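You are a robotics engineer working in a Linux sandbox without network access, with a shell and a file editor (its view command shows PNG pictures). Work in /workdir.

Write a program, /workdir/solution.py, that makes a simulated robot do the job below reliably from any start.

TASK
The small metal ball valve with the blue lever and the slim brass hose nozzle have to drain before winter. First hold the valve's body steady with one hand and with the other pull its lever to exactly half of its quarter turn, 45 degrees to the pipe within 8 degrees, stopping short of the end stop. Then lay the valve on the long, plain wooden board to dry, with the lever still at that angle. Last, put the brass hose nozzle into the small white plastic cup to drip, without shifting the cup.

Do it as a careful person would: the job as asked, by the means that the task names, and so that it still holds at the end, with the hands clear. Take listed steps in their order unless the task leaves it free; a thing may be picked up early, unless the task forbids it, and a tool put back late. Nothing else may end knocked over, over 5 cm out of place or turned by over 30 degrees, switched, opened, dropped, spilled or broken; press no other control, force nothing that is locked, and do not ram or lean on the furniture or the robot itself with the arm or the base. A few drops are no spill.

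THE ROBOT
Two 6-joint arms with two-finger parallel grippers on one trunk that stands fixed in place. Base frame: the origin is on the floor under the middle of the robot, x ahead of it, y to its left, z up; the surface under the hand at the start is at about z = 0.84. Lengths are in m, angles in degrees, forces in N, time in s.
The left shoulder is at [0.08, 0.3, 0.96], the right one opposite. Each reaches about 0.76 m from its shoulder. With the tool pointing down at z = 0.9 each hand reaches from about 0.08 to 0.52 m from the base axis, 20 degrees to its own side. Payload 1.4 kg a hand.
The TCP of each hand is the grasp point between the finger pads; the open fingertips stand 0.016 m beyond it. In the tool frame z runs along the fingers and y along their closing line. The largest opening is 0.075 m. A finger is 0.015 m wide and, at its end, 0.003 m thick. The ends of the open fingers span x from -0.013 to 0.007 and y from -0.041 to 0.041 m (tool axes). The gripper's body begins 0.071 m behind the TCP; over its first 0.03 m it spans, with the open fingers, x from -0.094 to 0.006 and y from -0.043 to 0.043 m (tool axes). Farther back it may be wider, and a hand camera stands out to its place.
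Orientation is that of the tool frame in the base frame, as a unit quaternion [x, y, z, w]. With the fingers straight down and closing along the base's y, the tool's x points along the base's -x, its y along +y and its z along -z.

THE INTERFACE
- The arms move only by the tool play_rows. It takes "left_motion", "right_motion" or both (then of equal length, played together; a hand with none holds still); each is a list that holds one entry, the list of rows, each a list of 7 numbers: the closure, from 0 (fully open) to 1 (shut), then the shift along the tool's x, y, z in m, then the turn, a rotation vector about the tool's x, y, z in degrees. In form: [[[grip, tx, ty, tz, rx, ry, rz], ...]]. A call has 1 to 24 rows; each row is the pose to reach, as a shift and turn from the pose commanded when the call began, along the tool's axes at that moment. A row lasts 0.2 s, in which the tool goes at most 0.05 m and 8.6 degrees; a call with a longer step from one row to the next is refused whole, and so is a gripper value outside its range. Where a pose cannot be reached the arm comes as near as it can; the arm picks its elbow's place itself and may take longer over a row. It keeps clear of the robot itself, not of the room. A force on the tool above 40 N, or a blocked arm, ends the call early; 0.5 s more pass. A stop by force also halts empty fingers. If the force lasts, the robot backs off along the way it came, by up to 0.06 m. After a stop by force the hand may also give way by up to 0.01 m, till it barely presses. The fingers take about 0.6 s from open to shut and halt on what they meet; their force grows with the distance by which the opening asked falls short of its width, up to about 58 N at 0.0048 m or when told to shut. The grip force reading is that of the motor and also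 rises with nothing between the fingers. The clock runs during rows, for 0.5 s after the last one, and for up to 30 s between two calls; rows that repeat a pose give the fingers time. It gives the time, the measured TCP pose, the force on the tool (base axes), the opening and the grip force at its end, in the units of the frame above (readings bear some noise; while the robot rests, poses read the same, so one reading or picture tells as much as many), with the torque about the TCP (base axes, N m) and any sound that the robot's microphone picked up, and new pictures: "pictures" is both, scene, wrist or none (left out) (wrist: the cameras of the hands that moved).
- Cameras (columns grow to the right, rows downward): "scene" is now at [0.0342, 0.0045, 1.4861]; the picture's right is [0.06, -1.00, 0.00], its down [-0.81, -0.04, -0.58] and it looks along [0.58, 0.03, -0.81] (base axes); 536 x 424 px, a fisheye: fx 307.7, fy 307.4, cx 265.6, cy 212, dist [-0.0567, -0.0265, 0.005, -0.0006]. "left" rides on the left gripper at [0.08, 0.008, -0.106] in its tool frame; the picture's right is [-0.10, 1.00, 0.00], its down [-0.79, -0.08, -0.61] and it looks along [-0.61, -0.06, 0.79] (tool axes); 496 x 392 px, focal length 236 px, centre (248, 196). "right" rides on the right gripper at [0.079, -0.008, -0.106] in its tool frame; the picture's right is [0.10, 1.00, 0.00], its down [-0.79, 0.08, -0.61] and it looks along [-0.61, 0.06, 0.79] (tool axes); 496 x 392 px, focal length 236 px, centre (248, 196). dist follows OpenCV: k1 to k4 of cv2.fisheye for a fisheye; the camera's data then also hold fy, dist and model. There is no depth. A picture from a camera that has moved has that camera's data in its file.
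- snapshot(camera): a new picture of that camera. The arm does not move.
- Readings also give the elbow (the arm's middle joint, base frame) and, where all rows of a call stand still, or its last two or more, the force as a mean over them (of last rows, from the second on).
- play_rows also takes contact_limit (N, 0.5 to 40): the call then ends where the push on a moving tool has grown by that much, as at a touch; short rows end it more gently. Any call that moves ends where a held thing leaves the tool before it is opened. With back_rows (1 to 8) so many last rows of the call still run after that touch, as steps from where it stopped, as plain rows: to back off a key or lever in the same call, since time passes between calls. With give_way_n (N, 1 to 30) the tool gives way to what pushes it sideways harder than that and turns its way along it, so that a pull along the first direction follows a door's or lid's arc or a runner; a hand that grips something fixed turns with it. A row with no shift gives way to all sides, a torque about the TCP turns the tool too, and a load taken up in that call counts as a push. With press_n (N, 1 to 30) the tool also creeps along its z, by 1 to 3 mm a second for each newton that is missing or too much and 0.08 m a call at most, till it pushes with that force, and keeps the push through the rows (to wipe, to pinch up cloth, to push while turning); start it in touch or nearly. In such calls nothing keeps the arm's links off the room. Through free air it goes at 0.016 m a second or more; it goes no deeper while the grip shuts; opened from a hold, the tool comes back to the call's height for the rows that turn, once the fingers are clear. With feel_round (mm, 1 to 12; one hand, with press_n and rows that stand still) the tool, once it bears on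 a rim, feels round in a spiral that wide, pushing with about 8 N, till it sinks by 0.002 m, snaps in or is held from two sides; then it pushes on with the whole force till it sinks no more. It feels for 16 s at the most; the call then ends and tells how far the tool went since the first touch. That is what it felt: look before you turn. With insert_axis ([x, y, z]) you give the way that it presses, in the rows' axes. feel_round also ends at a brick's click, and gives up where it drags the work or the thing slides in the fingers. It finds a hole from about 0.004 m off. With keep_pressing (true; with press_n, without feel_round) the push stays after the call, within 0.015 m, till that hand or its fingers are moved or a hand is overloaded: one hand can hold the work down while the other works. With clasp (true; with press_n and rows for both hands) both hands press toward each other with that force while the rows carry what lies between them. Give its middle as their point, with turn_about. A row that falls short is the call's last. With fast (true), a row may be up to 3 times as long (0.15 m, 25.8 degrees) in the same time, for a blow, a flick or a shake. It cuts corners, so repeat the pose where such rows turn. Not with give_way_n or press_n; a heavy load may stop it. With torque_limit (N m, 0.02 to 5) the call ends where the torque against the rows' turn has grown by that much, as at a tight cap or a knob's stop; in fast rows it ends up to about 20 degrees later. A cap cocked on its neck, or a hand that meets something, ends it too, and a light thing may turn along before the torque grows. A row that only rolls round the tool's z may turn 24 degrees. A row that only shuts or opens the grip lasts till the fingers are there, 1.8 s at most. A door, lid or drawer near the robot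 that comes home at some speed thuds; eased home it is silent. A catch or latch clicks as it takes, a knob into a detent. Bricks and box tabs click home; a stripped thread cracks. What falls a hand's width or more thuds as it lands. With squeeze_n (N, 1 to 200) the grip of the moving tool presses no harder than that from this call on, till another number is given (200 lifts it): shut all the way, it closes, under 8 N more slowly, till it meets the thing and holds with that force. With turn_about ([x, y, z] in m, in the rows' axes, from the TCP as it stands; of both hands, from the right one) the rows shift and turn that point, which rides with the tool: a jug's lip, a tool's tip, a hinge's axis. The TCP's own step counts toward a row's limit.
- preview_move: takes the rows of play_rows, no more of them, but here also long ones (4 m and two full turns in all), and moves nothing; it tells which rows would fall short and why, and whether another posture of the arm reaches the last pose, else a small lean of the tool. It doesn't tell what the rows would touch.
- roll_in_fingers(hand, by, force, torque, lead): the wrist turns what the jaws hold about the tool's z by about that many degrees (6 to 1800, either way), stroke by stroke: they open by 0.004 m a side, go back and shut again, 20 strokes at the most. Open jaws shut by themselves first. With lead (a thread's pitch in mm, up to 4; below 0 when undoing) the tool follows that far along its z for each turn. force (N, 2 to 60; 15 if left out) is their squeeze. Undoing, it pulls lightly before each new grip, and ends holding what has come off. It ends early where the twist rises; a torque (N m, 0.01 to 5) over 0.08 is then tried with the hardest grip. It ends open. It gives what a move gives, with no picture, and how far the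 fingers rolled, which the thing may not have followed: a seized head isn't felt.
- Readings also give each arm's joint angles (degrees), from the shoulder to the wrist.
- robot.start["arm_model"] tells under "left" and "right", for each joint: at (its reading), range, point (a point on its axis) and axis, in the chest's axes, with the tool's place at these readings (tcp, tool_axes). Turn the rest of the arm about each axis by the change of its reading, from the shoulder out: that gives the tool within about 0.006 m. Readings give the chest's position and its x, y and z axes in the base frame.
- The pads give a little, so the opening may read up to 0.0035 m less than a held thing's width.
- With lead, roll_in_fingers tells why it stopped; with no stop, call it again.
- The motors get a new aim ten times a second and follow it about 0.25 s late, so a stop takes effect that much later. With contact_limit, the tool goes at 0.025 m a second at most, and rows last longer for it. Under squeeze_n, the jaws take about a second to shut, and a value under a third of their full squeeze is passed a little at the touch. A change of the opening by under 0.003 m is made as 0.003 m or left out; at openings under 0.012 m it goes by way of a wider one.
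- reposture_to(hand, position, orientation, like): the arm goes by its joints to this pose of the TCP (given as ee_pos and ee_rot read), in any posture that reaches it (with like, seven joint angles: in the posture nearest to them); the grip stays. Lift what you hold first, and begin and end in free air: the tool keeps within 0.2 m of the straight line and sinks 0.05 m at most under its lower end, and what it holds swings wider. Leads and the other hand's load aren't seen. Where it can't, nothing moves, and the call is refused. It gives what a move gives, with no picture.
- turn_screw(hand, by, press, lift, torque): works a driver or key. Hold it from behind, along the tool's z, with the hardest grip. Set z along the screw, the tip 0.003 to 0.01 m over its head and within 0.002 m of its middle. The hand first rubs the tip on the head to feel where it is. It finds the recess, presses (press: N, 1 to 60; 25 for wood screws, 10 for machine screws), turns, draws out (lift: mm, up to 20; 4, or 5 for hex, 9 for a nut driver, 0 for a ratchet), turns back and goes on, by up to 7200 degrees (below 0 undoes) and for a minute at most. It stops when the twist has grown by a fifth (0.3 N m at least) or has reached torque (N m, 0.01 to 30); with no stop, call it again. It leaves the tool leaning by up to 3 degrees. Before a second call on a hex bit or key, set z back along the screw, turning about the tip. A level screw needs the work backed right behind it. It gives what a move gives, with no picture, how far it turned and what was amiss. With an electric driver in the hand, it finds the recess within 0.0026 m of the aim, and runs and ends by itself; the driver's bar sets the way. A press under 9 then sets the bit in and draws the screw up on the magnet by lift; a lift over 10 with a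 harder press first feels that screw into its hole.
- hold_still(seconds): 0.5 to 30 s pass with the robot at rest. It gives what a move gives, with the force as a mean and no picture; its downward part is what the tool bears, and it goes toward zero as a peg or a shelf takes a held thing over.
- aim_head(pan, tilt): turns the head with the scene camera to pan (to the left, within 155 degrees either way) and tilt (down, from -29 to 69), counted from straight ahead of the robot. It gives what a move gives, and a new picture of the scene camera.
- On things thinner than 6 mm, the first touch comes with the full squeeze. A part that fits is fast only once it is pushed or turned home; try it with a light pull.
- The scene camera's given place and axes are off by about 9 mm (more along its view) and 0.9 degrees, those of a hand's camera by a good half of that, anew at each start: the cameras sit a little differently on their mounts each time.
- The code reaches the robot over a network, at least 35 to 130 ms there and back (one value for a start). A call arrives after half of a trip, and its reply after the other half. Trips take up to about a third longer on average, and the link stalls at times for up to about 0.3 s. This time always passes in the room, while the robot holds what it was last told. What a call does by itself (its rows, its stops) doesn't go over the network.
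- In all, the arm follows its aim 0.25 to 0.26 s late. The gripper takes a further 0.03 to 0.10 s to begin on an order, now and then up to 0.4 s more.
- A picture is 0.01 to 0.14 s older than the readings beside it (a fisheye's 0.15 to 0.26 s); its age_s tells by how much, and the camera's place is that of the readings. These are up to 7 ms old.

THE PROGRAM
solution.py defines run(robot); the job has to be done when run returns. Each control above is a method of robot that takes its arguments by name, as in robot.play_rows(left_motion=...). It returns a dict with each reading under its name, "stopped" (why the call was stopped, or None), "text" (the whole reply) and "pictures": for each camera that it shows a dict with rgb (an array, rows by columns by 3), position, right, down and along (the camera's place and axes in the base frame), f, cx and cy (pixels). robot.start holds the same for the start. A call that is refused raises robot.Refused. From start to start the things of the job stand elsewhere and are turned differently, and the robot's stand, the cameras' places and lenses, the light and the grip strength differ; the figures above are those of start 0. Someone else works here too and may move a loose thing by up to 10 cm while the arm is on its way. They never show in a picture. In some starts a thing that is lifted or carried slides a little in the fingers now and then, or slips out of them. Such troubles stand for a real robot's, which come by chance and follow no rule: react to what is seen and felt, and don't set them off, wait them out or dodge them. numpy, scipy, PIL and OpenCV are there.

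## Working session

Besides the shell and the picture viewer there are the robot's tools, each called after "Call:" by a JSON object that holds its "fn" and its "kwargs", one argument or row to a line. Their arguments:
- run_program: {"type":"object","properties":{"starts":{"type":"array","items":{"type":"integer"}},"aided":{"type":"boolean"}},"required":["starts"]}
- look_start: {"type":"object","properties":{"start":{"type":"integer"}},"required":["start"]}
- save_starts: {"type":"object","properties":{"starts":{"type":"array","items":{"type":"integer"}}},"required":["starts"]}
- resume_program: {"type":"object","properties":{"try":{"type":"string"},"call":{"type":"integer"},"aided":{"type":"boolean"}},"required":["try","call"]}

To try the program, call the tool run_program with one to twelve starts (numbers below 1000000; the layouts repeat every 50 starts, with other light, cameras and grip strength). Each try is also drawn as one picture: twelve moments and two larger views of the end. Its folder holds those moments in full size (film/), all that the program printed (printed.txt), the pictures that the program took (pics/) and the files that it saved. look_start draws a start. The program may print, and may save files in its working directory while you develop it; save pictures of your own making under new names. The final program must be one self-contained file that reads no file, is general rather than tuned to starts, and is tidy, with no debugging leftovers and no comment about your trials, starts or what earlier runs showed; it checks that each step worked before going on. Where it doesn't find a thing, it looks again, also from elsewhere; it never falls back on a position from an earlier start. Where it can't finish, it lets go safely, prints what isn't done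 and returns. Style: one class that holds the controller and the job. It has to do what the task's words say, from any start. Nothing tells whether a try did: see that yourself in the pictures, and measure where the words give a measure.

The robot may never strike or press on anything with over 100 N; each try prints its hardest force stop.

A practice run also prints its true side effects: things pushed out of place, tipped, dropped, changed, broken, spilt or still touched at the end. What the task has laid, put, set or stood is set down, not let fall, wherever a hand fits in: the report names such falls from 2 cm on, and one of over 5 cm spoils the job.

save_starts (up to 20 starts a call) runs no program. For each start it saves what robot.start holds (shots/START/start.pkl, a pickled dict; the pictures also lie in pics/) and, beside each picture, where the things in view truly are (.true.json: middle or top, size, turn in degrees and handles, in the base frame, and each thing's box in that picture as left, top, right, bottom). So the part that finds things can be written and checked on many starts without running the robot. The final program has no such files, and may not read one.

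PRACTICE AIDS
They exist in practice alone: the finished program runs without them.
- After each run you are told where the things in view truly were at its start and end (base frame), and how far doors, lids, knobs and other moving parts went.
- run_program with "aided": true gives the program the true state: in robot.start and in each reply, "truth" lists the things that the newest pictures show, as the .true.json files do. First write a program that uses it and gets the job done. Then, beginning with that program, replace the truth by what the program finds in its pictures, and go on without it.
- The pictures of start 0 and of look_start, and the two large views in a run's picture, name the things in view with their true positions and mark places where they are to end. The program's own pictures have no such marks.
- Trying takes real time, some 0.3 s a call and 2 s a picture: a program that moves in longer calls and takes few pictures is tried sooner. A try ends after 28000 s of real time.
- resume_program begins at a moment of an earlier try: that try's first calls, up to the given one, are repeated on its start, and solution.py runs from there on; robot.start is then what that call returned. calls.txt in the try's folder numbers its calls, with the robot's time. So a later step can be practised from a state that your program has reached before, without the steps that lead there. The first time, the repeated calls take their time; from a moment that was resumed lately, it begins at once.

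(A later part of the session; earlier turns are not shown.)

Call:
{"fn": "run_program", "kwargs": {
  "starts": [9,0,1,4,5,7],
  "aided": true
}}

```text
start 9: the program ran to its end; ended at 259 s after 162 calls; force stops 0; side effects: none; picture: runs/020_start9/film.png
truly, at the start (base frame, m): ball valve middle [0.495, -0.063, 0.862], turned 94.0 degrees; ball valve lever middle [0.494, -0.048, 0.888], turned to 0.0 degrees (shut 90.0, open 0.0); oak shelf board middle [0.454, 0.144, 0.85], turned 105.0 degrees; hose nozzle middle [0.591, 0.06, 0.882], turned -106.0 degrees; mixing cup middle [0.637, 0.173, 0.873], turned 108.0 degrees; chore list middle [0.585, -0.28, 0.84], its own corners [[0.634, -0.206, 0.84], [0.524, -0.215, 0.84], [0.536, -0.355, 0.84], [0.646, -0.345, 0.84]], 100% lying open; trailer hubcap middle [0.49, -0.55, 0.853], turned -90.0 degrees; wheel cloth middle [0.727, -0.447, 0.843], its own corners [[0.796, -0.522, 0.844], [0.799, -0.383, 0.843], [0.661, -0.375, 0.845], [0.658, -0.514, 0.843]], 100% lying open; tin of paste wax middle [0.78, -0.26, 0.853], turned 90.0 degrees; waxing brush middle [0.77, 0.161, 0.882], turned 90.0 degrees; sanding block middle [0.79, -0.1, 0.855], turned 90.0 degrees
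truly, at the end (base frame, m): ball valve middle [0.475, 0.153, 0.877], turned 84.0 degrees; oak shelf board middle [0.454, 0.144, 0.85], turned 105.0 degrees; hose nozzle middle [0.638, 0.169, 0.887], turned -130.0 degrees; mixing cup middle [0.639, 0.173, 0.873], turned 108.0 degrees; trailer hubcap middle [0.49, -0.55, 0.853], turned -90.0 degrees; chore list middle [0.585, -0.28, 0.84], its own corners [[0.634, -0.206, 0.84], [0.524, -0.215, 0.84], [0.536, -0.355, 0.84], [0.646, -0.345, 0.84]], 100% lying open; wheel cloth middle [0.727, -0.447, 0.843], its own corners [[0.796, -0.522, 0.844], [0.799, -0.383, 0.843], [0.661, -0.375, 0.845], [0.658, -0.514, 0.843]], 100% lying open
truly, parts that move: ball valve lever turns from 90 (shut) to 0 (open) degrees: 0 at the start, 0 to 48.2 on the way, 48.2 at the end
Done.

start 0: the program ran to its end; ended at 391 s after 240 calls; force stops 0; side effects: none; picture: runs/020_start0/film.png
truly, at the start (base frame, m): ball valve middle [0.577, -0.099, 0.862], turned -89.0 degrees; ball valve lever middle [0.577, -0.114, 0.888], turned to 0.0 degrees (shut 90.0, open 0.0); oak shelf board middle [0.432, -0.077, 0.85], turned -127.0 degrees; hose nozzle middle [0.578, 0.022, 0.882], turned -46.0 degrees; mixing cup middle [0.571, 0.13, 0.873], turned -45.0 degrees; chore list middle [0.535, -0.28, 0.84], its own corners [[0.584, -0.206, 0.84], [0.474, -0.215, 0.84], [0.486, -0.355, 0.84], [0.596, -0.345, 0.84]], 100% lying open; trailer hubcap middle [0.44, -0.55, 0.853], turned -90.0 degrees; wheel cloth middle [0.677, -0.447, 0.843], its own corners [[0.746, -0.522, 0.844], [0.749, -0.383, 0.843], [0.611, -0.375, 0.845], [0.608, -0.514, 0.843]], 100% lying open; tin of paste wax middle [0.73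, -0.26, 0.853], turned 90.0 degrees; sanding block middle [0.74, -0.1, 0.855], turned 90.0 degrees; waxing brush middle [0.72, 0.06, 0.882], turned 90.0 degrees
truly, at the end (base frame, m): ball valve middle [0.442, -0.072, 0.882], turned 57.0 degrees; ball valve lever middle [0.456, -0.069, 0.908], turned to 46.1 degrees (shut 90.0, open 0.0); oak shelf board middle [0.432, -0.077, 0.85], turned -127.0 degrees; hose nozzle middle [0.575, 0.132, 0.886], turned -53.0 degrees; mixing cup middle [0.572, 0.129, 0.873], turned -45.0 degrees; trailer hubcap middle [0.44, -0.55, 0.853], turned -90.0 degrees; chore list middle [0.535, -0.28, 0.84], its own corners [[0.584, -0.206, 0.84], [0.474, -0.215, 0.84], [0.486, -0.355, 0.84], [0.596, -0.345, 0.84]], 100% lying open; wheel cloth middle [0.677, -0.447, 0.843], its own corners [[0.746, -0.522, 0.844], [0.749, -0.383, 0.843], [0.611, -0.375, 0.845], [0.608, -0.514, 0.843]], 100% lying open; tin of paste wax middle [0.73, -0.26, 0.853], turned 90.0 degrees
truly, parts that move: ball valve lever turns from 90 (shut) to 0 (open) degrees: 0 at the start, 0 to 46.2 on the way, 46.1 at the end; spray bottle trigger turns from 0 (shut) to 20 (open) degrees: -0 at the start, -0 to -0 on the way, -0 at the end
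Done.

start 1: the program ran to its end; ended at 293 s after 186 calls; force stops 0; side effects: none; picture: runs/020_start1/film.png
truly, at the start (base frame, m): ball valve middle [0.617, -0.078, 0.862], turned 20.0 degrees; ball valve lever middle [0.631, -0.073, 0.888], turned to 0.0 degrees (shut 90.0, open 0.0); oak shelf board middle [0.456, 0.076, 0.85], turned 62.0 degrees; hose nozzle middle [0.709, 0.034, 0.882], turned -7.0 degrees; mixing cup middle [0.61, 0.083, 0.873], turned -31.0 degrees; chore list middle [0.585, -0.28, 0.84], its own corners [[0.634, -0.206, 0.84], [0.524, -0.215, 0.84], [0.536, -0.355, 0.84], [0.646, -0.345, 0.84]], 100% lying open; trailer hubcap middle [0.49, -0.55, 0.853], turned -90.0 degrees; wheel cloth middle [0.727, -0.447, 0.843], its own corners [[0.796, -0.522, 0.844], [0.799, -0.383, 0.843], [0.661, -0.375, 0.845], [0.658, -0.514, 0.843]], 100% lying open; tin of paste wax middle [0.78, -0.26, 0.853], turned 90.0 degrees; sanding block middle [0.79, -0.1, 0.855], turned 90.0 degrees
truly, at the end (base frame, m): ball valve middle [0.463, 0.081, 0.882], turned 65.0 degrees; ball valve lever middle [0.477, 0.085, 0.908], turned to 46.0 degrees (shut 90.0, open 0.0); oak shelf board middle [0.456, 0.076, 0.85], turned 62.0 degrees; hose nozzle middle [0.709, 0.034, 0.882], turned -7.0 degrees; mixing cup middle [0.61, 0.083, 0.873], turned -31.0 degrees; trailer hubcap middle [0.49, -0.55, 0.853], turned -90.0 degrees; chore list middle [0.585, -0.28, 0.84], its own corners [[0.634, -0.206, 0.84], [0.524, -0.215, 0.84], [0.536, -0.355, 0.84], [0.646, -0.345, 0.84]], 100% lying open; wheel cloth middle [0.727, -0.447, 0.843], its own corners [[0.796, -0.522, 0.844], [0.799, -0.383, 0.843], [0.661, -0.375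, 0.845], [0.658, -0.514, 0.843]], 100% lying open
truly, parts that move: ball valve lever turns from 90 (shut) to 0 (open) degrees: 0 at the start, 0 to 55.6 on the way, 46 at the end
Not done: putting the nozzle into the cup (the nozzle is out of reach).

start 4: the program ran to its end; ended at 799 s after 456 calls; force stops 0; side effects: hose nozzle on the floor; picture: runs/020_start4/film.png
truly, at the start (base frame, m): ball valve middle [0.545, -0.069, 0.862], turned 50.0 degrees; ball valve lever middle [0.555, -0.057, 0.888], turned to 0.0 degrees (shut 90.0, open 0.0); oak shelf board middle [0.428, 0.065, 0.85], turned -172.0 degrees; hose nozzle middle [0.738, -0.109, 0.882], turned -158.0 degrees; mixing cup middle [0.62, 0.061, 0.873], turned -25.0 degrees; chore list middle [0.485, -0.38, 0.84], its own corners [[0.534, -0.306, 0.84], [0.424, -0.315, 0.84], [0.436, -0.455, 0.84], [0.546, -0.445, 0.84]], 100% lying open; tin of paste wax middle [0.68, -0.36, 0.853], turned 90.0 degrees; sanding block middle [0.69, -0.2, 0.855], turned 90.0 degrees; wheel cloth middle [0.627, -0.547, 0.843], its own corners [[0.696, -0.622, 0.844], [0.699, -0.483, 0.843], [0.561, -0.475, 0.845], [0.558, -0.614, 0.843]], 100% lying open
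truly, at the end (base frame, m): ball valve middle [0.432, 0.058, 0.882], turned 5.0 degrees; ball valve lever middle [0.444, 0.049, 0.908], turned to 44.8 degrees (shut 90.0, open 0.0); oak shelf board middle [0.428, 0.065, 0.85], turned -172.0 degrees; mixing cup middle [0.62, 0.061, 0.873], turned -25.0 degrees; chore list middle [0.485, -0.38, 0.84], its own corners [[0.534, -0.306, 0.84], [0.424, -0.315, 0.84], [0.436, -0.455, 0.84], [0.546, -0.445, 0.84]], 100% lying open; trailer hubcap middle [0.39, -0.65, 0.853], turned -90.0 degrees; tin of paste wax middle [0.68, -0.36, 0.853], turned 90.0 degrees; wheel cloth middle [0.627, -0.547, 0.843], its own corners [[0.696, -0.622, 0.844], [0.699, -0.483, 0.843], [0.561, -0.475, 0.845], [0.558, -0.614, 0.843]], 100% lying open; sanding block middle [0.69, -0.2, 0.855], turned 90.0 degrees
truly, parts that move: ball valve lever turns from 90 (shut) to 0 (open) degrees: 0 at the start, 0 to 44.9 on the way, 44.8 at the end; second garage door section turns from -4 (shut) to 100 (open) degrees: 0 at the start, 0 to 0 on the way, 0 at the end
Not done: putting the nozzle into the cup (the nozzle is not in sight).

start 5: the program ran to its end; ended at 352 s after 224 calls; force stops 0; side effects: none; picture: runs/020_start5/film.png
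truly, at the start (base frame, m): ball valve middle [0.455, -0.019, 0.862], turned -112.0 degrees; ball valve lever middle [0.449, -0.033, 0.888], turned to 0.0 degrees (shut 90.0, open 0.0); oak shelf board middle [0.41, 0.208, 0.85], turned -86.0 degrees; hose nozzle middle [0.627, 0.151, 0.882], turned -105.0 degrees; mixing cup middle [0.533, 0.23, 0.873], turned -30.0 degrees; chore list middle [0.535, -0.23, 0.84], its own corners [[0.584, -0.156, 0.84], [0.474, -0.165, 0.84], [0.486, -0.305, 0.84], [0.596, -0.295, 0.84]], 100% lying open; trailer hubcap middle [0.44, -0.5, 0.853], turned -90.0 degrees; wheel cloth middle [0.677, -0.397, 0.843], its own corners [[0.746, -0.472, 0.844], [0.749, -0.333, 0.843], [0.611, -0.325, 0.845], [0.608, -0.464, 0.843]], 100% lying open; waxing brush middle [0.72, 0.199, 0.882], turned 90.0 degrees; tin of paste wax middle [0.73, -0.21, 0.853], turned 90.0 degrees; sanding block middle [0.74, -0.05, 0.855], turned 90.0 degrees; spray bottle middle [0.75, -0.55, 0.975], turned -70.0 degrees; spray bottle trigger middle [0.737, -0.516, 1.065], turned to -0.0 degrees (shut 0.0, open 20.0)
truly, at the end (base frame, m): ball valve middle [0.405, 0.183, 0.882], turned 70.0 degrees; ball valve lever middle [0.419, 0.189, 0.908], turned to 47.7 degrees (shut 90.0, open 0.0); oak shelf board middle [0.41, 0.208, 0.85], turned -86.0 degrees; hose nozzle middle [0.533, 0.23, 0.887], turned 179.0 degrees; mixing cup middle [0.532, 0.229, 0.873], turned -30.0 degrees; trailer hubcap middle [0.44, -0.5, 0.853], turned -90.0 degrees; chore list middle [0.535, -0.23, 0.84], its own corners [[0.584, -0.156, 0.84], [0.474, -0.165, 0.84], [0.486, -0.305, 0.84], [0.596, -0.295, 0.84]], 100% lying open; wheel cloth middle [0.677, -0.397, 0.843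], its own corners [[0.746, -0.472, 0.844], [0.749, -0.333, 0.843], [0.611, -0.325, 0.845], [0.608, -0.464, 0.843]], 100% lying open; spray bottle trigger middle [0.737, -0.516, 1.065], turned to -0.0 degrees (shut 0.0, open 20.0); waxing brush middle [0.72, 0.199, 0.882], turned 90.0 degrees
truly, parts that move: ball valve lever turns from 90 (shut) to 0 (open) degrees: 0 at the start, 0 to 47.7 on the way, 47.7 at the end; spray bottle trigger turns from 0 (shut) to 20 (open) degrees: -0 at the start, -0 to -0 on the way, -0 at the end
Done.

start 7: the program ran to its end; ended at 388 s after 226 calls; force stops 0; side effects: none; picture: runs/020_start7/film.png
truly, at the start (base frame, m): ball valve middle [0.59, -0.078, 0.862], turned -145.0 degrees; ball valve lever middle [0.578, -0.087, 0.888], turned to 0.0 degrees (shut 90.0, open 0.0); oak shelf board middle [0.442, 0.145, 0.85], turned 94.0 degrees; hose nozzle middle [0.577, 0.022, 0.882], turned 159.0 degrees; mixing cup middle [0.572, 0.205, 0.873], turned -4.0 degrees; chore list middle [0.585, -0.28, 0.84], its own corners [[0.634, -0.206, 0.84], [0.524, -0.215, 0.84], [0.536, -0.355, 0.84], [0.646, -0.345, 0.84]], 100% lying open; trailer hubcap middle [0.49, -0.55, 0.853], turned -90.0 degrees; wheel cloth middle [0.727, -0.447, 0.843], its own corners [[0.796, -0.522, 0.844], [0.799, -0.383, 0.843], [0.661, -0.375, 0.845], [0.658, -0.514, 0.843]], 100% lying open; tin of paste wax middle [0.78, -0.26, 0.853], turned 90.0 degrees; waxing brush middle [0.741, 0.107, 0.882], turned 90.0 degrees; sanding block middle [0.79, -0.1, 0.855], turned 90.0 degrees
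truly, at the end (base frame, m): ball valve middle [0.466, 0.079, 0.882], turned 50.0 degrees; ball valve lever middle [0.481, 0.079, 0.908], turned to 51.0 degrees (shut 90.0, open 0.0); oak shelf board middle [0.442, 0.145, 0.85], turned 94.0 degrees; hose nozzle middle [0.527, 0.067, 0.85], turned -51.0 degrees; mixing cup middle [0.572, 0.205, 0.873], turned -4.0 degrees; trailer hubcap middle [0.49, -0.55, 0.853], turned -90.0 degrees; chore list middle [0.585, -0.28, 0.84], its own corners [[0.634, -0.206, 0.84], [0.524, -0.215, 0.84], [0.536, -0.355, 0.84], [0.646, -0.345, 0.84]], 100% lying open
truly, parts that move: ball valve lever turns from 90 (shut) to 0 (open) degrees: 0 at the start, 0 to 53.2 on the way, 51 at the end; spray bottle trigger turns from 0 (shut) to 20 (open) degrees: -0 at the start, -0 to -0 on the way, -0 at the end
Not done: putting the nozzle into the cup (the nozzle is out of reach).
```

```bash
cd /workdir && python3 dev/sum.py 020 | cut -c1-900
```

```text
020_start0 Done. cup 1 min {'b': 0.54, 'v': 0.16, 'n': 0.19, 'c': 0.3} ['mount [ 2.2 -1.1 -9.2] [-1.4  2.8  3.9]']
   ~joint 4 at its end (1 is at the shoulder); sh ~joint 4 at its end (1 is at the shoulder); sh take:v,r,c3.12,o75,- 
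   ! drain_valve/pick/take: ('the valve is not where it was')
   ~joint 4 at its end (1 is at the shoulder); sh take:v,r,c3.25,o75,- h[37 0 20|45 w25.7 t2] ~the arm can't take that pose from this postur h[36 0 20|45 w25.7 t3] rel(z0.864 t7) take:v,r,c0.25,o75,D ~~ STOP stopped in row 6 (right hand): the hel 
   ! drain_valve/pick/take: ('the valve slipped')
   take:v,r,c0.13,o75,D h[-28 0 19|29 w25.7 t2] L1/0.0 L44/46.1 h[-31 0 20|33 w25.7 t2] rel(z0.883 t4) take:n,l,c0.00,o75,D ~~ STOP stopped in row 7 (left hand): the held 
   ! drain_nozzle/pick/take: ('the nozzle slipped')
   take:n,l,c0.00,o75,D 
   ! drain_nozzle/pick/take: ('the nozzle slipped')
   rel(z0.883 t3) take:n,l,c0.03,o75,D h[-1 2 66|44 w16.7 t1] h[-2 5 68|45 w16.7 t15] rel(z0.887 t0)
020_start1 Not done: putting the nozzle into the cup (the nozzle is out of reach). cup 0 min {'b': 0.49, 'v': 0.45, 'n': 0.18, 'c': 0.67} ['mount [2.1 3.  0.1] [ 0.9  0.4 -6.8]']
   ~joint 4 at its end (1 is at the shoulder); sh ~joint 4 at its end (1 is at the shoulder); sh take:v,r,c0.00,o75,D h[-31 0 23|40 w25.7 t5] L0/0.0 L40/45.8 ~the arm can't take that pose from this postur ~the arm can't take that pose from this postur L56/55.5 ~the arm can't take that pose from this postur ~the arm can't take that pose from this postur ~the arm can't take that pose from this postur ~the arm can't take that pose from this postur ~the arm can't take that pose from this postur ~the arm can't take that pose from this postur L42/46.0 h[-30 0 22|41 w25.7 t3] rel(z0.883 t2) 
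   ! drain_nozzle/pick: ('the nozzle is out of reach')
   
   ! drain_nozzle/pick: ('the nozzle is out of reach')
   
   ! drain_nozzle/pick: ('the nozzle is out of reach')
   
   ! drain_nozzle/pick: ('the nozzle is out of reach')
   
   ! drain_nozzle/pick: ('the nozzle is out of reach')
   
   ! drain_nozzle/pick: ('the nozzle is out of reach')
   
   ! drain_nozzle/pick: ('the nozzle is out of reach')
   
   ! drain_nozzle/pick: ('the nozzle is out of reach')
  
020_start4 Not done: putting the nozzle into the cup (the nozzle is not in sight). cup 0 min {'b': 0.08, 'v': 0.36, 'n': 0.12, 'c': 0.18} ['mount [-1.7  2.8  3.8] [-1.2  1.6  4.9]']
   ~joint 4 at its end (1 is at the shoulder); sh ~joint 4 at its end (1 is at the shoulder); sh take:v,r,c0.00,o75,D h[-29 0 21|41 w25.7 t4] L-2/0.0 L42/44.9 h[-29 0 21|41 w25.7 t3] 
   ! drain_valve/lay_valve/confirm: ('the board is not where it was')
   L42/44.8 h[-29 0 21|41 w25.7 t4] 
   ! drain_valve/lay_valve/confirm: ('the board is not where it was')
   rel(z0.863 t2) take:v,r,c0.00,o75,D h[-31 0 21|39 w25.7 t5] L42/44.8 h[-33 -1 24|54 w25.7 t4] 
   ! drain_valve/lay_valve/confirm: ('the board is not where it was')
   L46/44.8 h[-31 0 21|39 w25.7 t18] 
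   ! drain_valve/lay_valve/confirm: ('the board is not where it was')
   rel(z0.863 t2) take:v,r,c0.00,o75,D h[-36 -1 23|38 w25.7 t3] L43/44.8 h[-35 0 22|38 w25.7 t4] 
   ! drain_valve/lay_valve/confirm: ('the board is not where it was')
   L44/44.8 h[-35 -1 22|38 w25.7 t4] 
   ! drain_valve/lay_valve/confirm: ('the board is not where it was')
   rel(z0.863 t2) take:v,r,c0.00,o75,D h[-28 0 23|39 w25.7 t4] L45/44.8 h[-34 0 25|38 w25.7 t5] 
   ! drain_valve/lay_valve/confirm: ('the board is not where it was')
   L43/44.8 h[-33 0 24|38 w25.7 t3] rel(z0.883 t2) take:n,r,c3.66,o75,D ~the arm is stretched; short by 0.017 m and 0. ~the arm is stretched; short by 0.009 m and 0. ~the arm is stretched; short by 0.009 m and 0. ~the arm is stretched; short by 0.008 m and 0. 
   ! drain_nozzle/pick/take: ('the fingers missed the nozzle')
   take:n,r,c0.19,o75,D ~the arm is stretched; short by 0.008 m and 2. ~the arm is stretched; short by 0.006 m and 0. ~the arm is stretched; short by 0.005 m and 0. ~the arm is stretched; short by 0.006 m and 0. ~the arm is stretched; short by 0.006 m and 5. ~the arm is stretched; short by 0.005 m and 4. ~the arm is stretched; short by 0.006 m and 4. ~the arm is stretched; short by 0.005 m and 3. ~the arm is stretched; short by 0.008 m and 0. h[-5 -3 62|60 w17.3 t0] 
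   ! drain_nozzle/stand_nozzle/view: ('the cup is not where it was')
   ~the arm is stretched; short by 0.005 m and 0. ~the arm is stretched; short by 0.005 m and 0. ~~ heard: thud rel(z0.934 t0) 
   ! drain_nozzle/survey: ('the nozzle is not in sight')
   
   ! drain_nozzle/pick/view: ('the nozzle is not where it was')
   
   ! drain_nozzle/survey: ('the nozzle is not in sight')
   
   ! drain_nozzle/pick: ('the nozzle is out of reach')
   
   ! drain_nozzle/survey: ('the nozzle is not in sight')
   
   ! drain_nozzle/survey: ('the nozzle is not in sight')
  
020_start5 Done. cup 1 min {'b': 0.43, 'v': 0.45, 'n': 0.18, 'c': 0.46} ['mount [ 4.7  3.8 -8.6] [ 8.3  4.2 -7.2]']
   ~joint 4 at its end (1 is at the shoulder); sh ~joint 4 at its end (1 is at the shoulder); sh take:v,r,c3.00,o75,- h[32 1 22|46 w25.8 t4] h[34 0 22|45 w25.8 t11] rel(z0.867 t10) take:v,r,c0.14,o75,D h[-29 0 21|32 w25.8 t2] L-3/0.0 L38/43.7 ~~ STOP stopped in row 3 (left hand): the held 
   ! drain_valve/set_lever/pull_lever: ('a move was stopped: stopped in row 3 (left hand): the held t
   L38/43.1 L40/42.8 L44/47.7 h[-26 1 20|35 w25.8 t2] rel(z0.886 t8) take:n,l,c0.00,o75,D h[3 0 63|49 w15.7 t2] h[5 1 62|47 w15.7 t24] rel(z0.887 t2)
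020_start7 Not done: putting the nozzle into the cup (the nozzle is out of reach). cup 0 min {'b': 0.47, 'v': 0.37, 'n': 0.13, 'c': 0.66} ['mount [-2.  -1.9  3.8] [-4.8 -1.   4.2]']
   ~joint 4 at its end (1 is at the shoulder); sh ~joint 4 at its end (1 is at the shoulder); sh take:v,r,c3.00,o75,- h[31 0 20|43 w25.6 t5] h[32 0 20|43 w25.6 t3] rel(z0.863 t3) take:v,r,c0.37,o75,D h[-29 0 21|26 w25.6 t4] ~joint 4 at its end (1 is at the shoulder); sh L4/0.0 L40/42.5 ~joint 4 at its end (1 is at the shoulder); sh ~joint 4 at its end (1 is at the shoulder); sh L41/42.4 ~joint 4 at its end (1 is at the shoulder); sh ~joint 4 at its end (1 is at the shoulder); sh L48/51.0 h[-29 0 21|28 w25.6 t4] rel(z0.883 t2) 
   ! drain_nozzle/pick/view: ('the nozzle is not where it was')
   ~joint 4 at its end (1 is at the shoulder); sh 
   ! drain_nozzle/pick: ('the nozzle is out of reach')
   
   ! drain_nozzle/pick: ('the nozzle is out of reach')
   ~the arm can't take that pose from this postur ~joint 4 at its end (1 is at the shoulder); sh 
   ! drain_nozzle/pick: ('the nozzle is out of reach')
   ~the arm can't take that pose from this postur 
   ! drain_nozzle/pick: ('the nozzle is out of reach')
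   
   ! drain_nozzle/pick: ('the nozzle is out of reach')
   ~the arm can't take that pose from this postur 
   ! drain_nozzle/pick: ('the nozzle is out of reach')
   ~the arm can't take that pose from this postur 
   ! drain_nozzle/pick: ('the nozzle is out of reach')
  
020_start9 Done. cup 2 min {'b': 0.53, 'v': 0.15, 'n': 0.19, 'c': 0.23} ['mount [-6.1  0.7  3.1] [-3.8  3.9  7.4]']
   ~joint 4 at its end (1 is at the shoulder); sh ~joint 4 at its end (1 is at the shoulder); sh take:v,r,c0.00,o75,D h[-33 -1 17|46 w25.7 t6] ~~ STOP stopped in row 4 (right hand): the hel 
   ! drain_valve/set_lever/travel: ('the valve slipped')
   ~joint 4 at its end (1 is at the shoulder); sh take:v,r,c1.93,o46,D h[-39 10 23|26 w25.7 t88] L2/0.0 ~joint 6 at its end (1 is at the shoulder); sh ~joint 6 at its end (1 is at the shoulder); sh ~joint 6 at its end (1 is at the shoulder); sh ~joint 6 at its end (1 is at the shoulder); sh ~joint 6 at its end (1 is at the shoulder); sh ~joint 6 at its end (1 is at the shoulder); sh ~joint 6 at its end (1 is at the shoulder); sh ~joint 6 at its end (1 is at the shoulder); sh ~joint 6 at its end (1 is at the shoulder); sh ~joint 6 at its end (1 is at the shoulder); sh ~joint 6 at its end (1 is at the shoulder); sh ~joint 6 at its end (1 is at the shoulder); sh ~joint 6 at its end (1 is at the shoulder); sh ~joint 6 at its end (1 is at the shoulder); sh ~joint 6 at its end (1 is at the shoulder); sh ~joint 6 at its end (1 is at the shoulder); sh ~joint 6 at its end (1 is at the shoulder); 
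   ! drain_nozzle/stand_nozzle/confirm: ('the cup is not where it was')
   h[-1 1 65|50 w16.2 t12] rel(z0.887 t4)
```

```bash
cd /workdir; ls; ls src dev runs | head -100; wc -l src/*.py; cat dev/build.sh
```

```text
dev
pics
runs
shots
solution.py
src
start0
tab.py
truth.py
dev:
build.sh
c1.py
c2.py
c3.py
c4.py
c5.py
dbg.py
e1.py
e2.py
e3.py
e4.py
e5.py
e6.py
e7.py
e8.py
edit.py
f1.py
fits.py
h1.py
lay.py
lib0.py
mont.py
p1.py
r1.py
src_v1
sum.py
t1.py
t2.py
t3.py
t4.py
t5.py
v1.py
v2.py
v3.py
vis0.py

runs:
002_start1
005_start6
006_start20
007_start20
008_start0
008_start25
009_start20
010_start20
011_start20
012_start2
013_start3
014_start3
015_start3
016_start3
016_start9
017_start9
018_start9
019_start3
019_start9
020_start0
020_start1
020_start4
020_start5
020_start7
020_start9

src:
a_head.py
b_shapes.py
c_vision.py
d_arm.py
e_job.py
   73 src/a_head.py
   72 src/b_shapes.py
  165 src/c_vision.py
   87 src/d_arm.py
  664 src/e_job.py
 1061 total
#!/bin/bash
# dev/build.sh [debug file]
cd /workdir; cat src/a_head.py src/b_shapes.py src/c_vision.py src/d_arm.py src/e_job.py "$@" > solution.py
```

```bash
cd /workdir; cat src/a_head.py src/b_shapes.py src/c_vision.py src/d_arm.py
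```

```text
"""Half-close a ball valve, lay it on the board, and stand the hose nozzle in the cup.

Poses are 4 x 4 matrices in metres and angles are degrees; shapes are drawn in millimetres.
Things are found by fitting the outlines of their shapes to the pictures: the head camera
tells roughly where they stand, and the hand cameras guide the last centimetres.
"""
from contextlib import suppress
from functools import lru_cache
from itertools import product
from types import SimpleNamespace

import cv2
import numpy as np
from numpy.linalg import inv, norm
from scipy import ndimage
from scipy.spatial import ConvexHull
from scipy.spatial.transform import Rotation

TABLE = 0.84
BOARD_TOP = TABLE + 0.02
SIDE = {"left": 1.0, "right": -1.0}


# ---------------------------------------------------------------- poses

def frame(place=(0, 0, 0), axes=np.eye(3)):
    """Pose from a place and axes; either may be a stack."""
    place, axes = np.asarray(place, float), np.asarray(axes, float)
    pose = np.zeros(np.broadcast_shapes(place.shape[:-1], axes.shape[:-2]) + (4, 4))
    pose[..., :3, :3], pose[..., :3, 3], pose[..., 3, 3] = axes, place, 1
    return pose


def shift(x=0.0, y=0.0, z=0.0):
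    return frame(np.stack(np.broadcast_arrays(x, y, z), -1))


def turn(axis, angle):
    vectors = np.asarray(angle, float)[..., None] * np.eye(3)["xyz".index(axis)]
    axes = Rotation.from_rotvec(vectors.reshape(-1, 3), degrees=True).as_matrix()
    return frame(axes=axes.reshape(np.shape(angle) + (3, 3)))


def tool(heading, tilt):
    """Hand with its fingers down, then raised by tilt toward the heading."""
    return turn("z", heading) @ turn("y", 180 - np.asarray(tilt))


def apply(pose, points):
    moved = np.atleast_2d(points) @ np.swapaxes(pose[..., :3, :3], -1, -2) + pose[..., None, :3, 3]
    return moved[..., 0, :] if np.ndim(points) == 1 else moved


def rotation_vector(pose):
    return Rotation.from_matrix(pose[:3, :3]).as_rotvec(degrees=True)


def from_vectors(place, rotation):
    return frame(place, Rotation.from_rotvec(rotation, degrees=True).as_matrix())


def bearing(vector):
    return np.degrees(np.arctan2(vector[..., 1], vector[..., 0]))


def wrap(angle):
    return (angle + 180) % 360 - 180


def grid(*ranges):
    """All combinations of the values, as one flat array for each range."""
    return [g.ravel() for g in np.meshgrid(*ranges, indexing="ij")]


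# ---------------------------------------------------------------- shapes

# How the lever and the board differ from what is around them, in Lab colours.
TINT = {"valve": np.float32([0, 0, -1]), "board": np.float32([-1.5, 1.5, 0.7])}


def lathe(*profile, sides=24):
    """Corners of a turned part from (height, radius) pairs."""
    angles = np.arange(sides) * 2 * np.pi / sides
    return np.array([[r * np.cos(a), r * np.sin(a), z] for z, r in profile for a in angles])


def block(xs, ys, zs):
    return np.array(list(product(xs, ys, zs)), float)


def convex_parts(name, lever):
    """Convex parts of a thing, its foot at the origin. The first part bears its colour."""
    if name == "board":
        return [block((-110, 110), (-50, 50), (0, 20))]
    if name == "nozzle":
        return [lathe((14, 10.5), (68, 10.5), (85, 4.5)), lathe((0, 14), (15, 14))]
    if name == "cup":
        return [lathe((0, 35), (60, 36)), lathe((60, 38.7), (66, 38.7)), lathe((65.9, 32), (66.1, 32))]
    arc = np.radians(np.arange(-90, 91, 15))
    edge = [(15, -8.75), (15, 8.75), *zip(33.75 + 8.75 * np.cos(arc), 8.75 * np.sin(arc))]
    sleeve = np.array([[x, y, z] for x, y in edge for z in (50.7, 53.3)])
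    pipe = [lathe((17.5, 15.3), (42.5, 15.3), sides=6), lathe((-17.5, 15.3), (-42.5, 15.3), sides=6),
            lathe((-17.5, 12.5), (-7, 17), (7, 17), (17.5, 12.5)), lathe((-42.6, 7.8), (42.6, 7.8), sides=16)]
    return [apply(turn("z", -lever), sleeve), *(part[:, ::-1] + [0, 0, 17] for part in pipe),
            lathe((30, 6.8), (43.5, 6.8), sides=16), lathe((45.5, 5.5), (51.3, 5.5), sides=12)]


@lru_cache(maxsize=None)
def shape(name, lever=0):
    """Points along all edges of a thing, with what is needed to tell which of them show."""
    parts, rows, planes = convex_parts(name, lever), [], []
    for number, corners in enumerate(parts):
        hull = ConvexHull(corners)
        normals = hull.equations[:, :3]
        planes.append(np.unique(hull.equations.round(5), axis=0) * [1, 1, 1, 0.001])
        for face, side in product(range(len(normals)), range(3)):
            other = hull.neighbors[face, side]
            if other > face and normals[face] @ normals[other] < 0.9995:
                a, b = corners[np.delete(hull.simplices[face], side)]
                length = norm(b - a)
                count = max(1, round(length / (6 if name == "board" else 2.5)))
                rows += [[*(a + (k + 0.5) / count * (b - a)) / 1000, *(b - a) / length,
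                          *normals[face], *normals[other], length / count, number] for k in range(count)]
    rows, corners = np.array(rows), np.vstack(parts) / 1000
    coloured = rows[rows[:, 13] == 0, :3]
    core = (coloured[::len(coloured) // 16] + coloured.mean(0)) / 2
    if name == "board":
        core = block(np.linspace(-95, 95, 9), (-36, -12, 12, 36), (20,)) / 1000
    return dict(name=name, points=rows[:, :3], along=rows[:, 3:6], normals=(rows[:, 6:9], rows[:, 9:12]),
                length=rows[:, 12], tinted=(rows[:, 13] == 0) & (name in TINT), planes=planes, core=core,
                corners=corners, middle=(corners.min(0) + corners.max(0)) / 2,
                size=norm(corners.max(0) - corners.min(0)))



def rolled(angle):
    """The valve, rolled about its pipe."""
    return shift(z=0.017) @ turn("x", angle) @ shift(z=-0.017)


def fallen(name, lever):
    """The ways in which a thing lies after a fall."""
    if name == "valve":
        return list(rolled([-107, 103, 70] if lever > 10 else [-105, 105]))
    return [shift(-0.042, 0, 0.016) @ turn("y", 98)] if name == "nozzle" else []

# ---------------------------------------------------------------- pictures

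# How far a fit may stray from its guess: along and about the base's x, y and z.
FLAT = (0.01, 0.01, 0.003, 1, 1, 10)
LOOSE = (0.015, 0.015, 0.015, 4, 4, 8)
TIGHT = (0.003, 0.003, 0.003, 3, 3, 3)


def camera_pose(picture):
    axes = np.column_stack([picture["right"], picture["down"], picture["along"]])
    return frame(picture["position"], Rotation.from_matrix(axes).as_matrix())


def prepare(picture):
    """Adds the camera's pose and, for each thing, how well each pixel has its colour."""
    rgb = picture["rgb"].astype(np.float32) / 255
    lab, smooth = cv2.cvtColor(rgb, cv2.COLOR_RGB2Lab), cv2.GaussianBlur(rgb, (0, 0), 0.7)
    red, blue = smooth[..., 0], smooth[..., 2]
    warmth = (red - blue) / (red + blue + 0.04)
    warmth -= np.percentile(warmth[red > 0.25], 25).clip(-0.08, 0.08)
    pattern = norm(cv2.morphologyEx(cv2.blur(lab, (3, 3)), cv2.MORPH_GRADIENT, np.ones((5, 5))), axis=-1)
    colours = dict(valve=(-warmth - 0.03) / 0.08, nozzle=(warmth - 0.4) / 0.25,
                   cup=np.minimum(2.2 - abs(warmth - 0.03) / 0.06, red / 0.15 - 1),
                   board=np.minimum.reduce([warmth / 0.04 - 1, red / 0.15 - 2, 2 - pattern / 8]))
    if "dist" not in picture:  # a hand camera often sees the lever edge-on
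        colours["valve"] = colours["valve"].clip(0.7)
    return dict(picture, pose=camera_pose(picture), lab=lab, slopes={}, free=np.ones_like(red),
                colour={name: match.clip(0, 1) for name, match in colours.items()})


def only_changes(picture, earlier):
    """The picture, with the colours of the valve and the nozzle only near what has changed since."""
    now, then = (np.log(cv2.GaussianBlur(np.float32(p["rgb"]), (0, 0), 1) + 20) for p in (picture, earlier))
    then += np.median((now - then)[then.min(-1) > 4.4], axis=0)
    around = np.ones((5, 5))
    change = norm(now - now.clip(cv2.erode(then, around), cv2.dilate(then, around)), axis=-1)
    near = ndimage.maximum_filter((change / 0.15 - 1).clip(0, 1), 15)
    return dict(picture, colour=dict(valve=near, nozzle=near * picture["colour"]["nozzle"]))


def project(picture, points):
    """Pixels of points that are given in the camera's frame."""
    flat = points[..., :2] / np.maximum(points[..., 2:], 1e-3)
    if "dist" in picture:
        radius = np.maximum(norm(flat, axis=-1, keepdims=True), 1e-9)
        angle = np.arctan(radius)
        flat = flat * angle * np.polyval([*picture["dist"][::-1], 1], angle ** 2) / radius
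    return flat * [picture["f"], picture.get("fy", picture["f"])] + [picture["cx"] - 0.5, picture["cy"] - 0.5]


def sample(image, pixels):
    table = pixels.reshape(-1, pixels.shape[-2], 2).astype(np.float32)
    return cv2.remap(image, table, None, cv2.INTER_LINEAR).reshape(pixels.shape[:-1] + image.shape[2:])


def outline(picture, model, pose):
    """Edge points that show at this pose (camera frame): place, pixel, outward normal, tinted, weight."""
    eye = inv(pose)[:3, 3]
    first, second = (((eye - model["points"]) * normal).sum(1) > 0 for normal in model["normals"])
    crease = (model["normals"][0] * model["normals"][1]).sum(1) < 0.7
    shown = np.flatnonzero((first != second) | (crease & first & ~model["tinted"]))
    for planes in model["planes"]:
        points = model["points"][shown]
        height = points @ planes[:, :3].T + planes[:, 3] + 0.0003
        rate = (eye - points) @ planes[:, :3].T + 1e-12
        enters = np.where(rate < 0, -height / rate, 0).max(1)
        leaves = np.where(rate >= 0, -height / rate, 1).min(1)
        shown = shown[enters >= leaves]
    points, tinted = model["points"][shown], model["tinted"][shown]
    pixels, ahead, outside = (project(picture, apply(pose, points + 0.001 * step))
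                              for step in (0, model["along"][shown], sum(model["normals"])[shown]))
    length = norm(ahead - pixels, axis=1) + 1e-9
    normals = (ahead - pixels)[:, ::-1] * [1, -1] / length[:, None]
    normals *= np.where(((outside - pixels) * normals).sum(1) < 0, -1, 1)[:, None]
    return points, pixels, normals, tinted, length * model["length"][shown] * np.where(tinted, 2.5, 1)


def edge_evidence(picture, model, pixels, normals, tinted, blur=0.7):
    """Strength of the picture's edges across the normals, and how surely (0 to 1) they run that way."""
    if blur not in picture["slopes"]:
        smooth = cv2.GaussianBlur(picture["lab"], (0, 0), blur)
        picture["slopes"][blur] = [cv2.Sobel(smooth, -1, k, 1 - k, scale=(blur + 0.7) / 11.2) for k in (1, 0)]
    gx, gy = (sample(slope, pixels) for slope in picture["slopes"][blur])
    nx, ny = np.float32(normals[:, :1]), np.float32(normals[:, 1:])
    tint = TINT.get(model["name"], np.zeros(3))
    across, along = (np.where(tinted, -g @ tint, np.sqrt(np.einsum("...k,...k", g, g)))
                     for g in (gx * nx + gy * ny, gx * ny - gy * nx))
    across = np.maximum(across, 0) * sample(picture["free"], pixels)
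    return across, across ** 2 / (across ** 2 + 4 * along ** 2 + 9)


def match(picture, model, pose, moves=np.zeros((1, 3)), blur=0.7):
    """How well (0 to 1) the picture shows the thing at this pose (camera frame) after each move."""
    points, _, normals, tinted, weight = outline(picture, model, pose)
    if len(moves) > 1:
        every = slice(None, None, len(points) // 60 + 1)
        points, normals, tinted, weight = points[every], normals[every], tinted[every], weight[every]
    pixels = project(picture, apply(pose, points) + moves[:, None])
    seen = np.maximum(sample(picture["free"], pixels) @ weight, 0.6 * weight.sum())
    edges = edge_evidence(picture, model, pixels, normals, tinted, blur)[1] @ weight / seen
    core = project(picture, apply(pose, model["core"]) + moves[:, None])
    free = sample(picture["free"], core)
    colour = ((sample(picture["colour"][model["name"]], core) * free).sum(1) + 1) / (free.sum(1) + 2)
    return edges * np.minimum(1, 0.1 + colour)


def refine(picture, model, pose, prior, spread, reaches):
    """Draws a pose (camera frame) onto the picture's edges, within a spread (base axes) about the prior."""
    axes = np.kron(np.eye(2), (picture["pose"] @ prior)[:3, :3])
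    stiffness = axes.T @ np.diag(np.r_[spread[:3], np.radians(spread[3:])] ** -2) @ axes
    middle = model["middle"]
    for reach in reaches:
        points, pixels, normals, tinted, weight = outline(picture, model, pose)
        steps = np.linspace(-2 * reach, 2 * reach, 25)
        strength, sure = edge_evidence(picture, model, pixels + steps[:, None, None] * normals, normals, tinted)
        peak = (strength[1:-1] >= strength[:-2]) & (strength[1:-1] > strength[2:])
        appeal = np.sqrt(strength) * sure * np.exp(-0.5 * (steps / reach) ** 2)[:, None]
        best, each = (appeal[1:-1] * peak).argmax(0) + 1, np.arange(len(points))
        low, top, high = (strength[best + k, each] for k in (-1, 0, 1))
        between = np.clip(0.5 * (low - high) / np.minimum(low - 2 * top + high, -1e-6), -0.5, 0.5)
        miss = steps[best] + (steps[1] - steps[0]) * between
        weight = weight * sure[best, each] * peak[best - 1, each] / 12
        nudges = [*np.eye(3), *(np.cross(axis, points - middle) for axis in np.eye(3))]
        slope = np.stack([((project(picture, apply(pose, points + 1e-4 * nudge)) - pixels) * normals).sum(1)
                          for nudge in nudges], 1) * 1e4
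        drift = inv(prior) @ pose
        drift = np.r_[apply(drift, middle) - middle, np.radians(rotation_vector(drift))]
        change = np.zeros(6)
        for _ in range(5):
            trust = weight / ((reach / 2) ** 2 + (miss - slope @ change) ** 2)
            change = np.linalg.solve(slope.T @ (slope * trust[:, None]) + stiffness,
                                     slope.T @ (trust * miss) - stiffness @ drift)
        pose = pose @ from_vectors(middle + change[:3], np.degrees(change[3:])) @ frame(-middle)
    return pose


def search(picture, model, poses, reach, spread, keep=6):
    """Best match and pose (base frame) of a thing within reach of any of the poses, along the table."""
    view = inv(picture["pose"])
    pixel = norm(apply(view @ poses[0], model["middle"])) / picture["f"]
    step = max(1.5 * pixel, model["size"] / 30)
    blur = round(max(0.7, 0.6 * step / pixel), 1)
    span = np.arange(-int(reach / step), int(reach / step) + 1) * step
    moves = np.column_stack(grid(span, span, [0]))
    found = []
    for pose in poses:
        scores = match(picture, model, view @ pose, moves @ view[:3, :3].T, blur).reshape(len(span), -1)
        peaks = np.flatnonzero(scores == ndimage.maximum_filter(scores, 5))
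        found += [(scores.flat[k], frame(moves[k]) @ pose) for k in peaks]
    reaches = np.geomspace(2.5 * blur, 1.2, 6)
    fits = [refine(picture, model, view @ pose, view @ pose, spread, reaches)
            for _, pose in sorted(found, key=lambda pair: -pair[0])[:keep]]
    score, pose = max(((match(picture, model, fit)[0], fit) for fit in fits), key=lambda pair: pair[0])
    return score, picture["pose"] @ pose


def search_table(picture, model, rests, support):
    """Best match and pose of a thing anywhere on the table, resting in one of the given ways."""
    x, y = grid(np.arange(0.35, 0.85, 0.08), np.arange(-0.4, 0.41, 0.08))
    cells = shift(x, y, support(model["name"], x, y))
    colour = ndimage.maximum_filter(cv2.blur(picture["colour"][model["name"]], (3, 3)), 45)
    likely = sample(colour, project(picture, apply(inv(picture["pose"]) @ cells, model["middle"]))) > 0.5
    poses = [cell @ rest for cell in cells[likely] for rest in rests]
    return search(picture, model, poses, 0.044, FLAT, keep=12) if poses else (0.0, None)

# ---------------------------------------------------------------- arm and hand

LIMITS = np.array([[-140, 140], [-88, 118], [2, 175], [-88, 88], [-88, 88], [-118, 118]])
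UPPER_ARM, FOREARM, WRIST, CRANK = 0.264, 0.2522, 0.074, 13.75
FLANGE = np.array([0.044, 0, 0.1663])
FINGERTIPS = np.array([[0.0049, -0.0396, 0.016], [0.0049, 0.0396, 0.016]])
WIDEST = 0.075


def shoulder(hand):
    return np.array([0.06, 0.3 * SIDE[hand], 0.96])


def joints_for(hand, poses):
    """Joint angles for tool poses, and the reach that is left over."""
    x, z = poses[..., :3, 0], poses[..., :3, 2]
    wrist = apply(poses, -FLANGE) - shoulder(hand)
    azimuth = np.radians(bearing(wrist))
    out = np.stack([np.cos(azimuth), np.sin(azimuth), 0 * azimuth], -1)
    swing = np.arcsin((z * np.cross([0, 0, 1], out)).sum(-1).clip(-1, 1))
    pitch = np.arctan2((z * out).sum(-1), z[..., 2]) % (2 * np.pi)
    ahead = norm(wrist[..., :2], axis=-1) - 0.02 - WRIST * np.sin(pitch)
    above = wrist[..., 2] - WRIST * np.cos(pitch)
    span = np.hypot(ahead, above)
    bend = np.arccos(((span ** 2 - UPPER_ARM ** 2 - FOREARM ** 2) / (2 * UPPER_ARM * FOREARM)).clip(-1, 1))
    lift = np.arctan2(ahead, above) - np.arctan2(FOREARM * np.sin(bend), UPPER_ARM + FOREARM * np.cos(bend))
    elbow = bend + np.radians(CRANK)
    unrolled = out * np.cos(pitch)[..., None] - np.sin(pitch)[..., None] * [0, 0, 1]
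    roll = np.arctan2((x * np.cross(z, unrolled)).sum(-1), (x * unrolled).sum(-1))
    angles = np.stack([azimuth, lift, elbow, pitch - lift - elbow, swing, roll], -1)
    return np.degrees(angles), UPPER_ARM + FOREARM - span


def poses_for(hand, angles):
    azimuth, lift, elbow, nod, swing, roll = angles.T
    return (frame(shoulder(hand)) @ turn("z", azimuth) @ shift(x=0.02) @ turn("y", lift) @ shift(z=UPPER_ARM)
            @ turn("y", elbow - CRANK) @ shift(z=FOREARM) @ turn("y", nod + CRANK) @ shift(z=WRIST)
            @ turn("x", -swing) @ turn("z", roll) @ frame(FLANGE))


def hand_parts(opening):
    """Points all over the hand (tool frame): both fingers, the body, the wrist and the camera."""
    finger = np.array([[x, 500 * opening + y, 16 - back]
                       for back in np.linspace(0, 87, 7) for y in (0, 3 + 0.22 * back)
                       for x in np.linspace(-10 - 0.95 * back, 7, 2 + int(back / 20))])
    body = block(np.linspace(-94, 6, 6), np.linspace(-52, 52, 6), (-75, -105))
    wrist = lathe(*((z, 38) for z in range(-250, -120, 30)), sides=10) - [44, 0, 0]
    camera = np.vstack([block((70, 85, 100), (-22, 0, 22), (-128, -97)), block((25, 48), (-10, 10), (-112,))])
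    return [part / 1000 for part in (finger, finger * [1, -1, 1], body, wrist, camera)]


def distance_to(name, pose, points):
    """Distance of points from a box or cylinder around a thing."""
    model = shape(name)
    half = model["corners"].max(0) - model["middle"]
    x, y, z = np.moveaxis(abs(apply(inv(pose), points) - model["middle"]), -1, 0)
    sides = [np.hypot(x, y) - half[0]] if name in ("cup", "nozzle") else [x - half[0], y - half[1]]
    beyond = np.stack([*sides, z - half[2]])
    return norm(beyond.clip(0), axis=0) + beyond.max(0).clip(None, 0)


def strain(room):
    """Cost that is 0 with a full margin (room 1) and grows steeply as the margin runs out."""
    return (1 - room).clip(0) ** 2 + 10 * (0.15 - room).clip(0)


def camera_offset(picture, camera):
    """How far a hand's camera sits from its given place, judged by the dark tips of the open fingers.

    None where they do not stand out against a bright ground.
    """
    across = []
    for u, v in project(picture, apply(inv(camera), FINGERTIPS)).round().astype(int):
        patch = picture["lab"][v - 22:v + 45, u - 40:u + 41, 0]
        ground = np.median(patch[:10])
        patch = cv2.resize(patch, None, fx=4, fy=4, interpolation=cv2.INTER_CUBIC)
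        dark, _ = ndimage.label(patch < ground / 2 + 7.5)
        rows, columns = np.nonzero(dark == np.bincount(dark[-8:].ravel(), minlength=2)[1:].argmax() + 1)
        if ground < 55 or not len(rows) or rows.min() < 8:
            return None
        apex = columns[rows < rows.min() + 8].mean() + 0.5
        ray = camera[:3, :3] @ [apex / 4 + u - 40 - picture["cx"], rows.min() / 4 + v - 22 - picture["cy"], picture["f"]]
        across.append(np.eye(3) - np.outer(ray, ray) / (ray @ ray))
    place = np.linalg.solve(sum(across), sum(a @ tip for a, tip in zip(across, FINGERTIPS)))
    offset = place - camera[:3, 3]
    return offset if norm(offset) < 0.02 and norm(across[0] @ (FINGERTIPS[0] - place)) < 0.0015 else None
```

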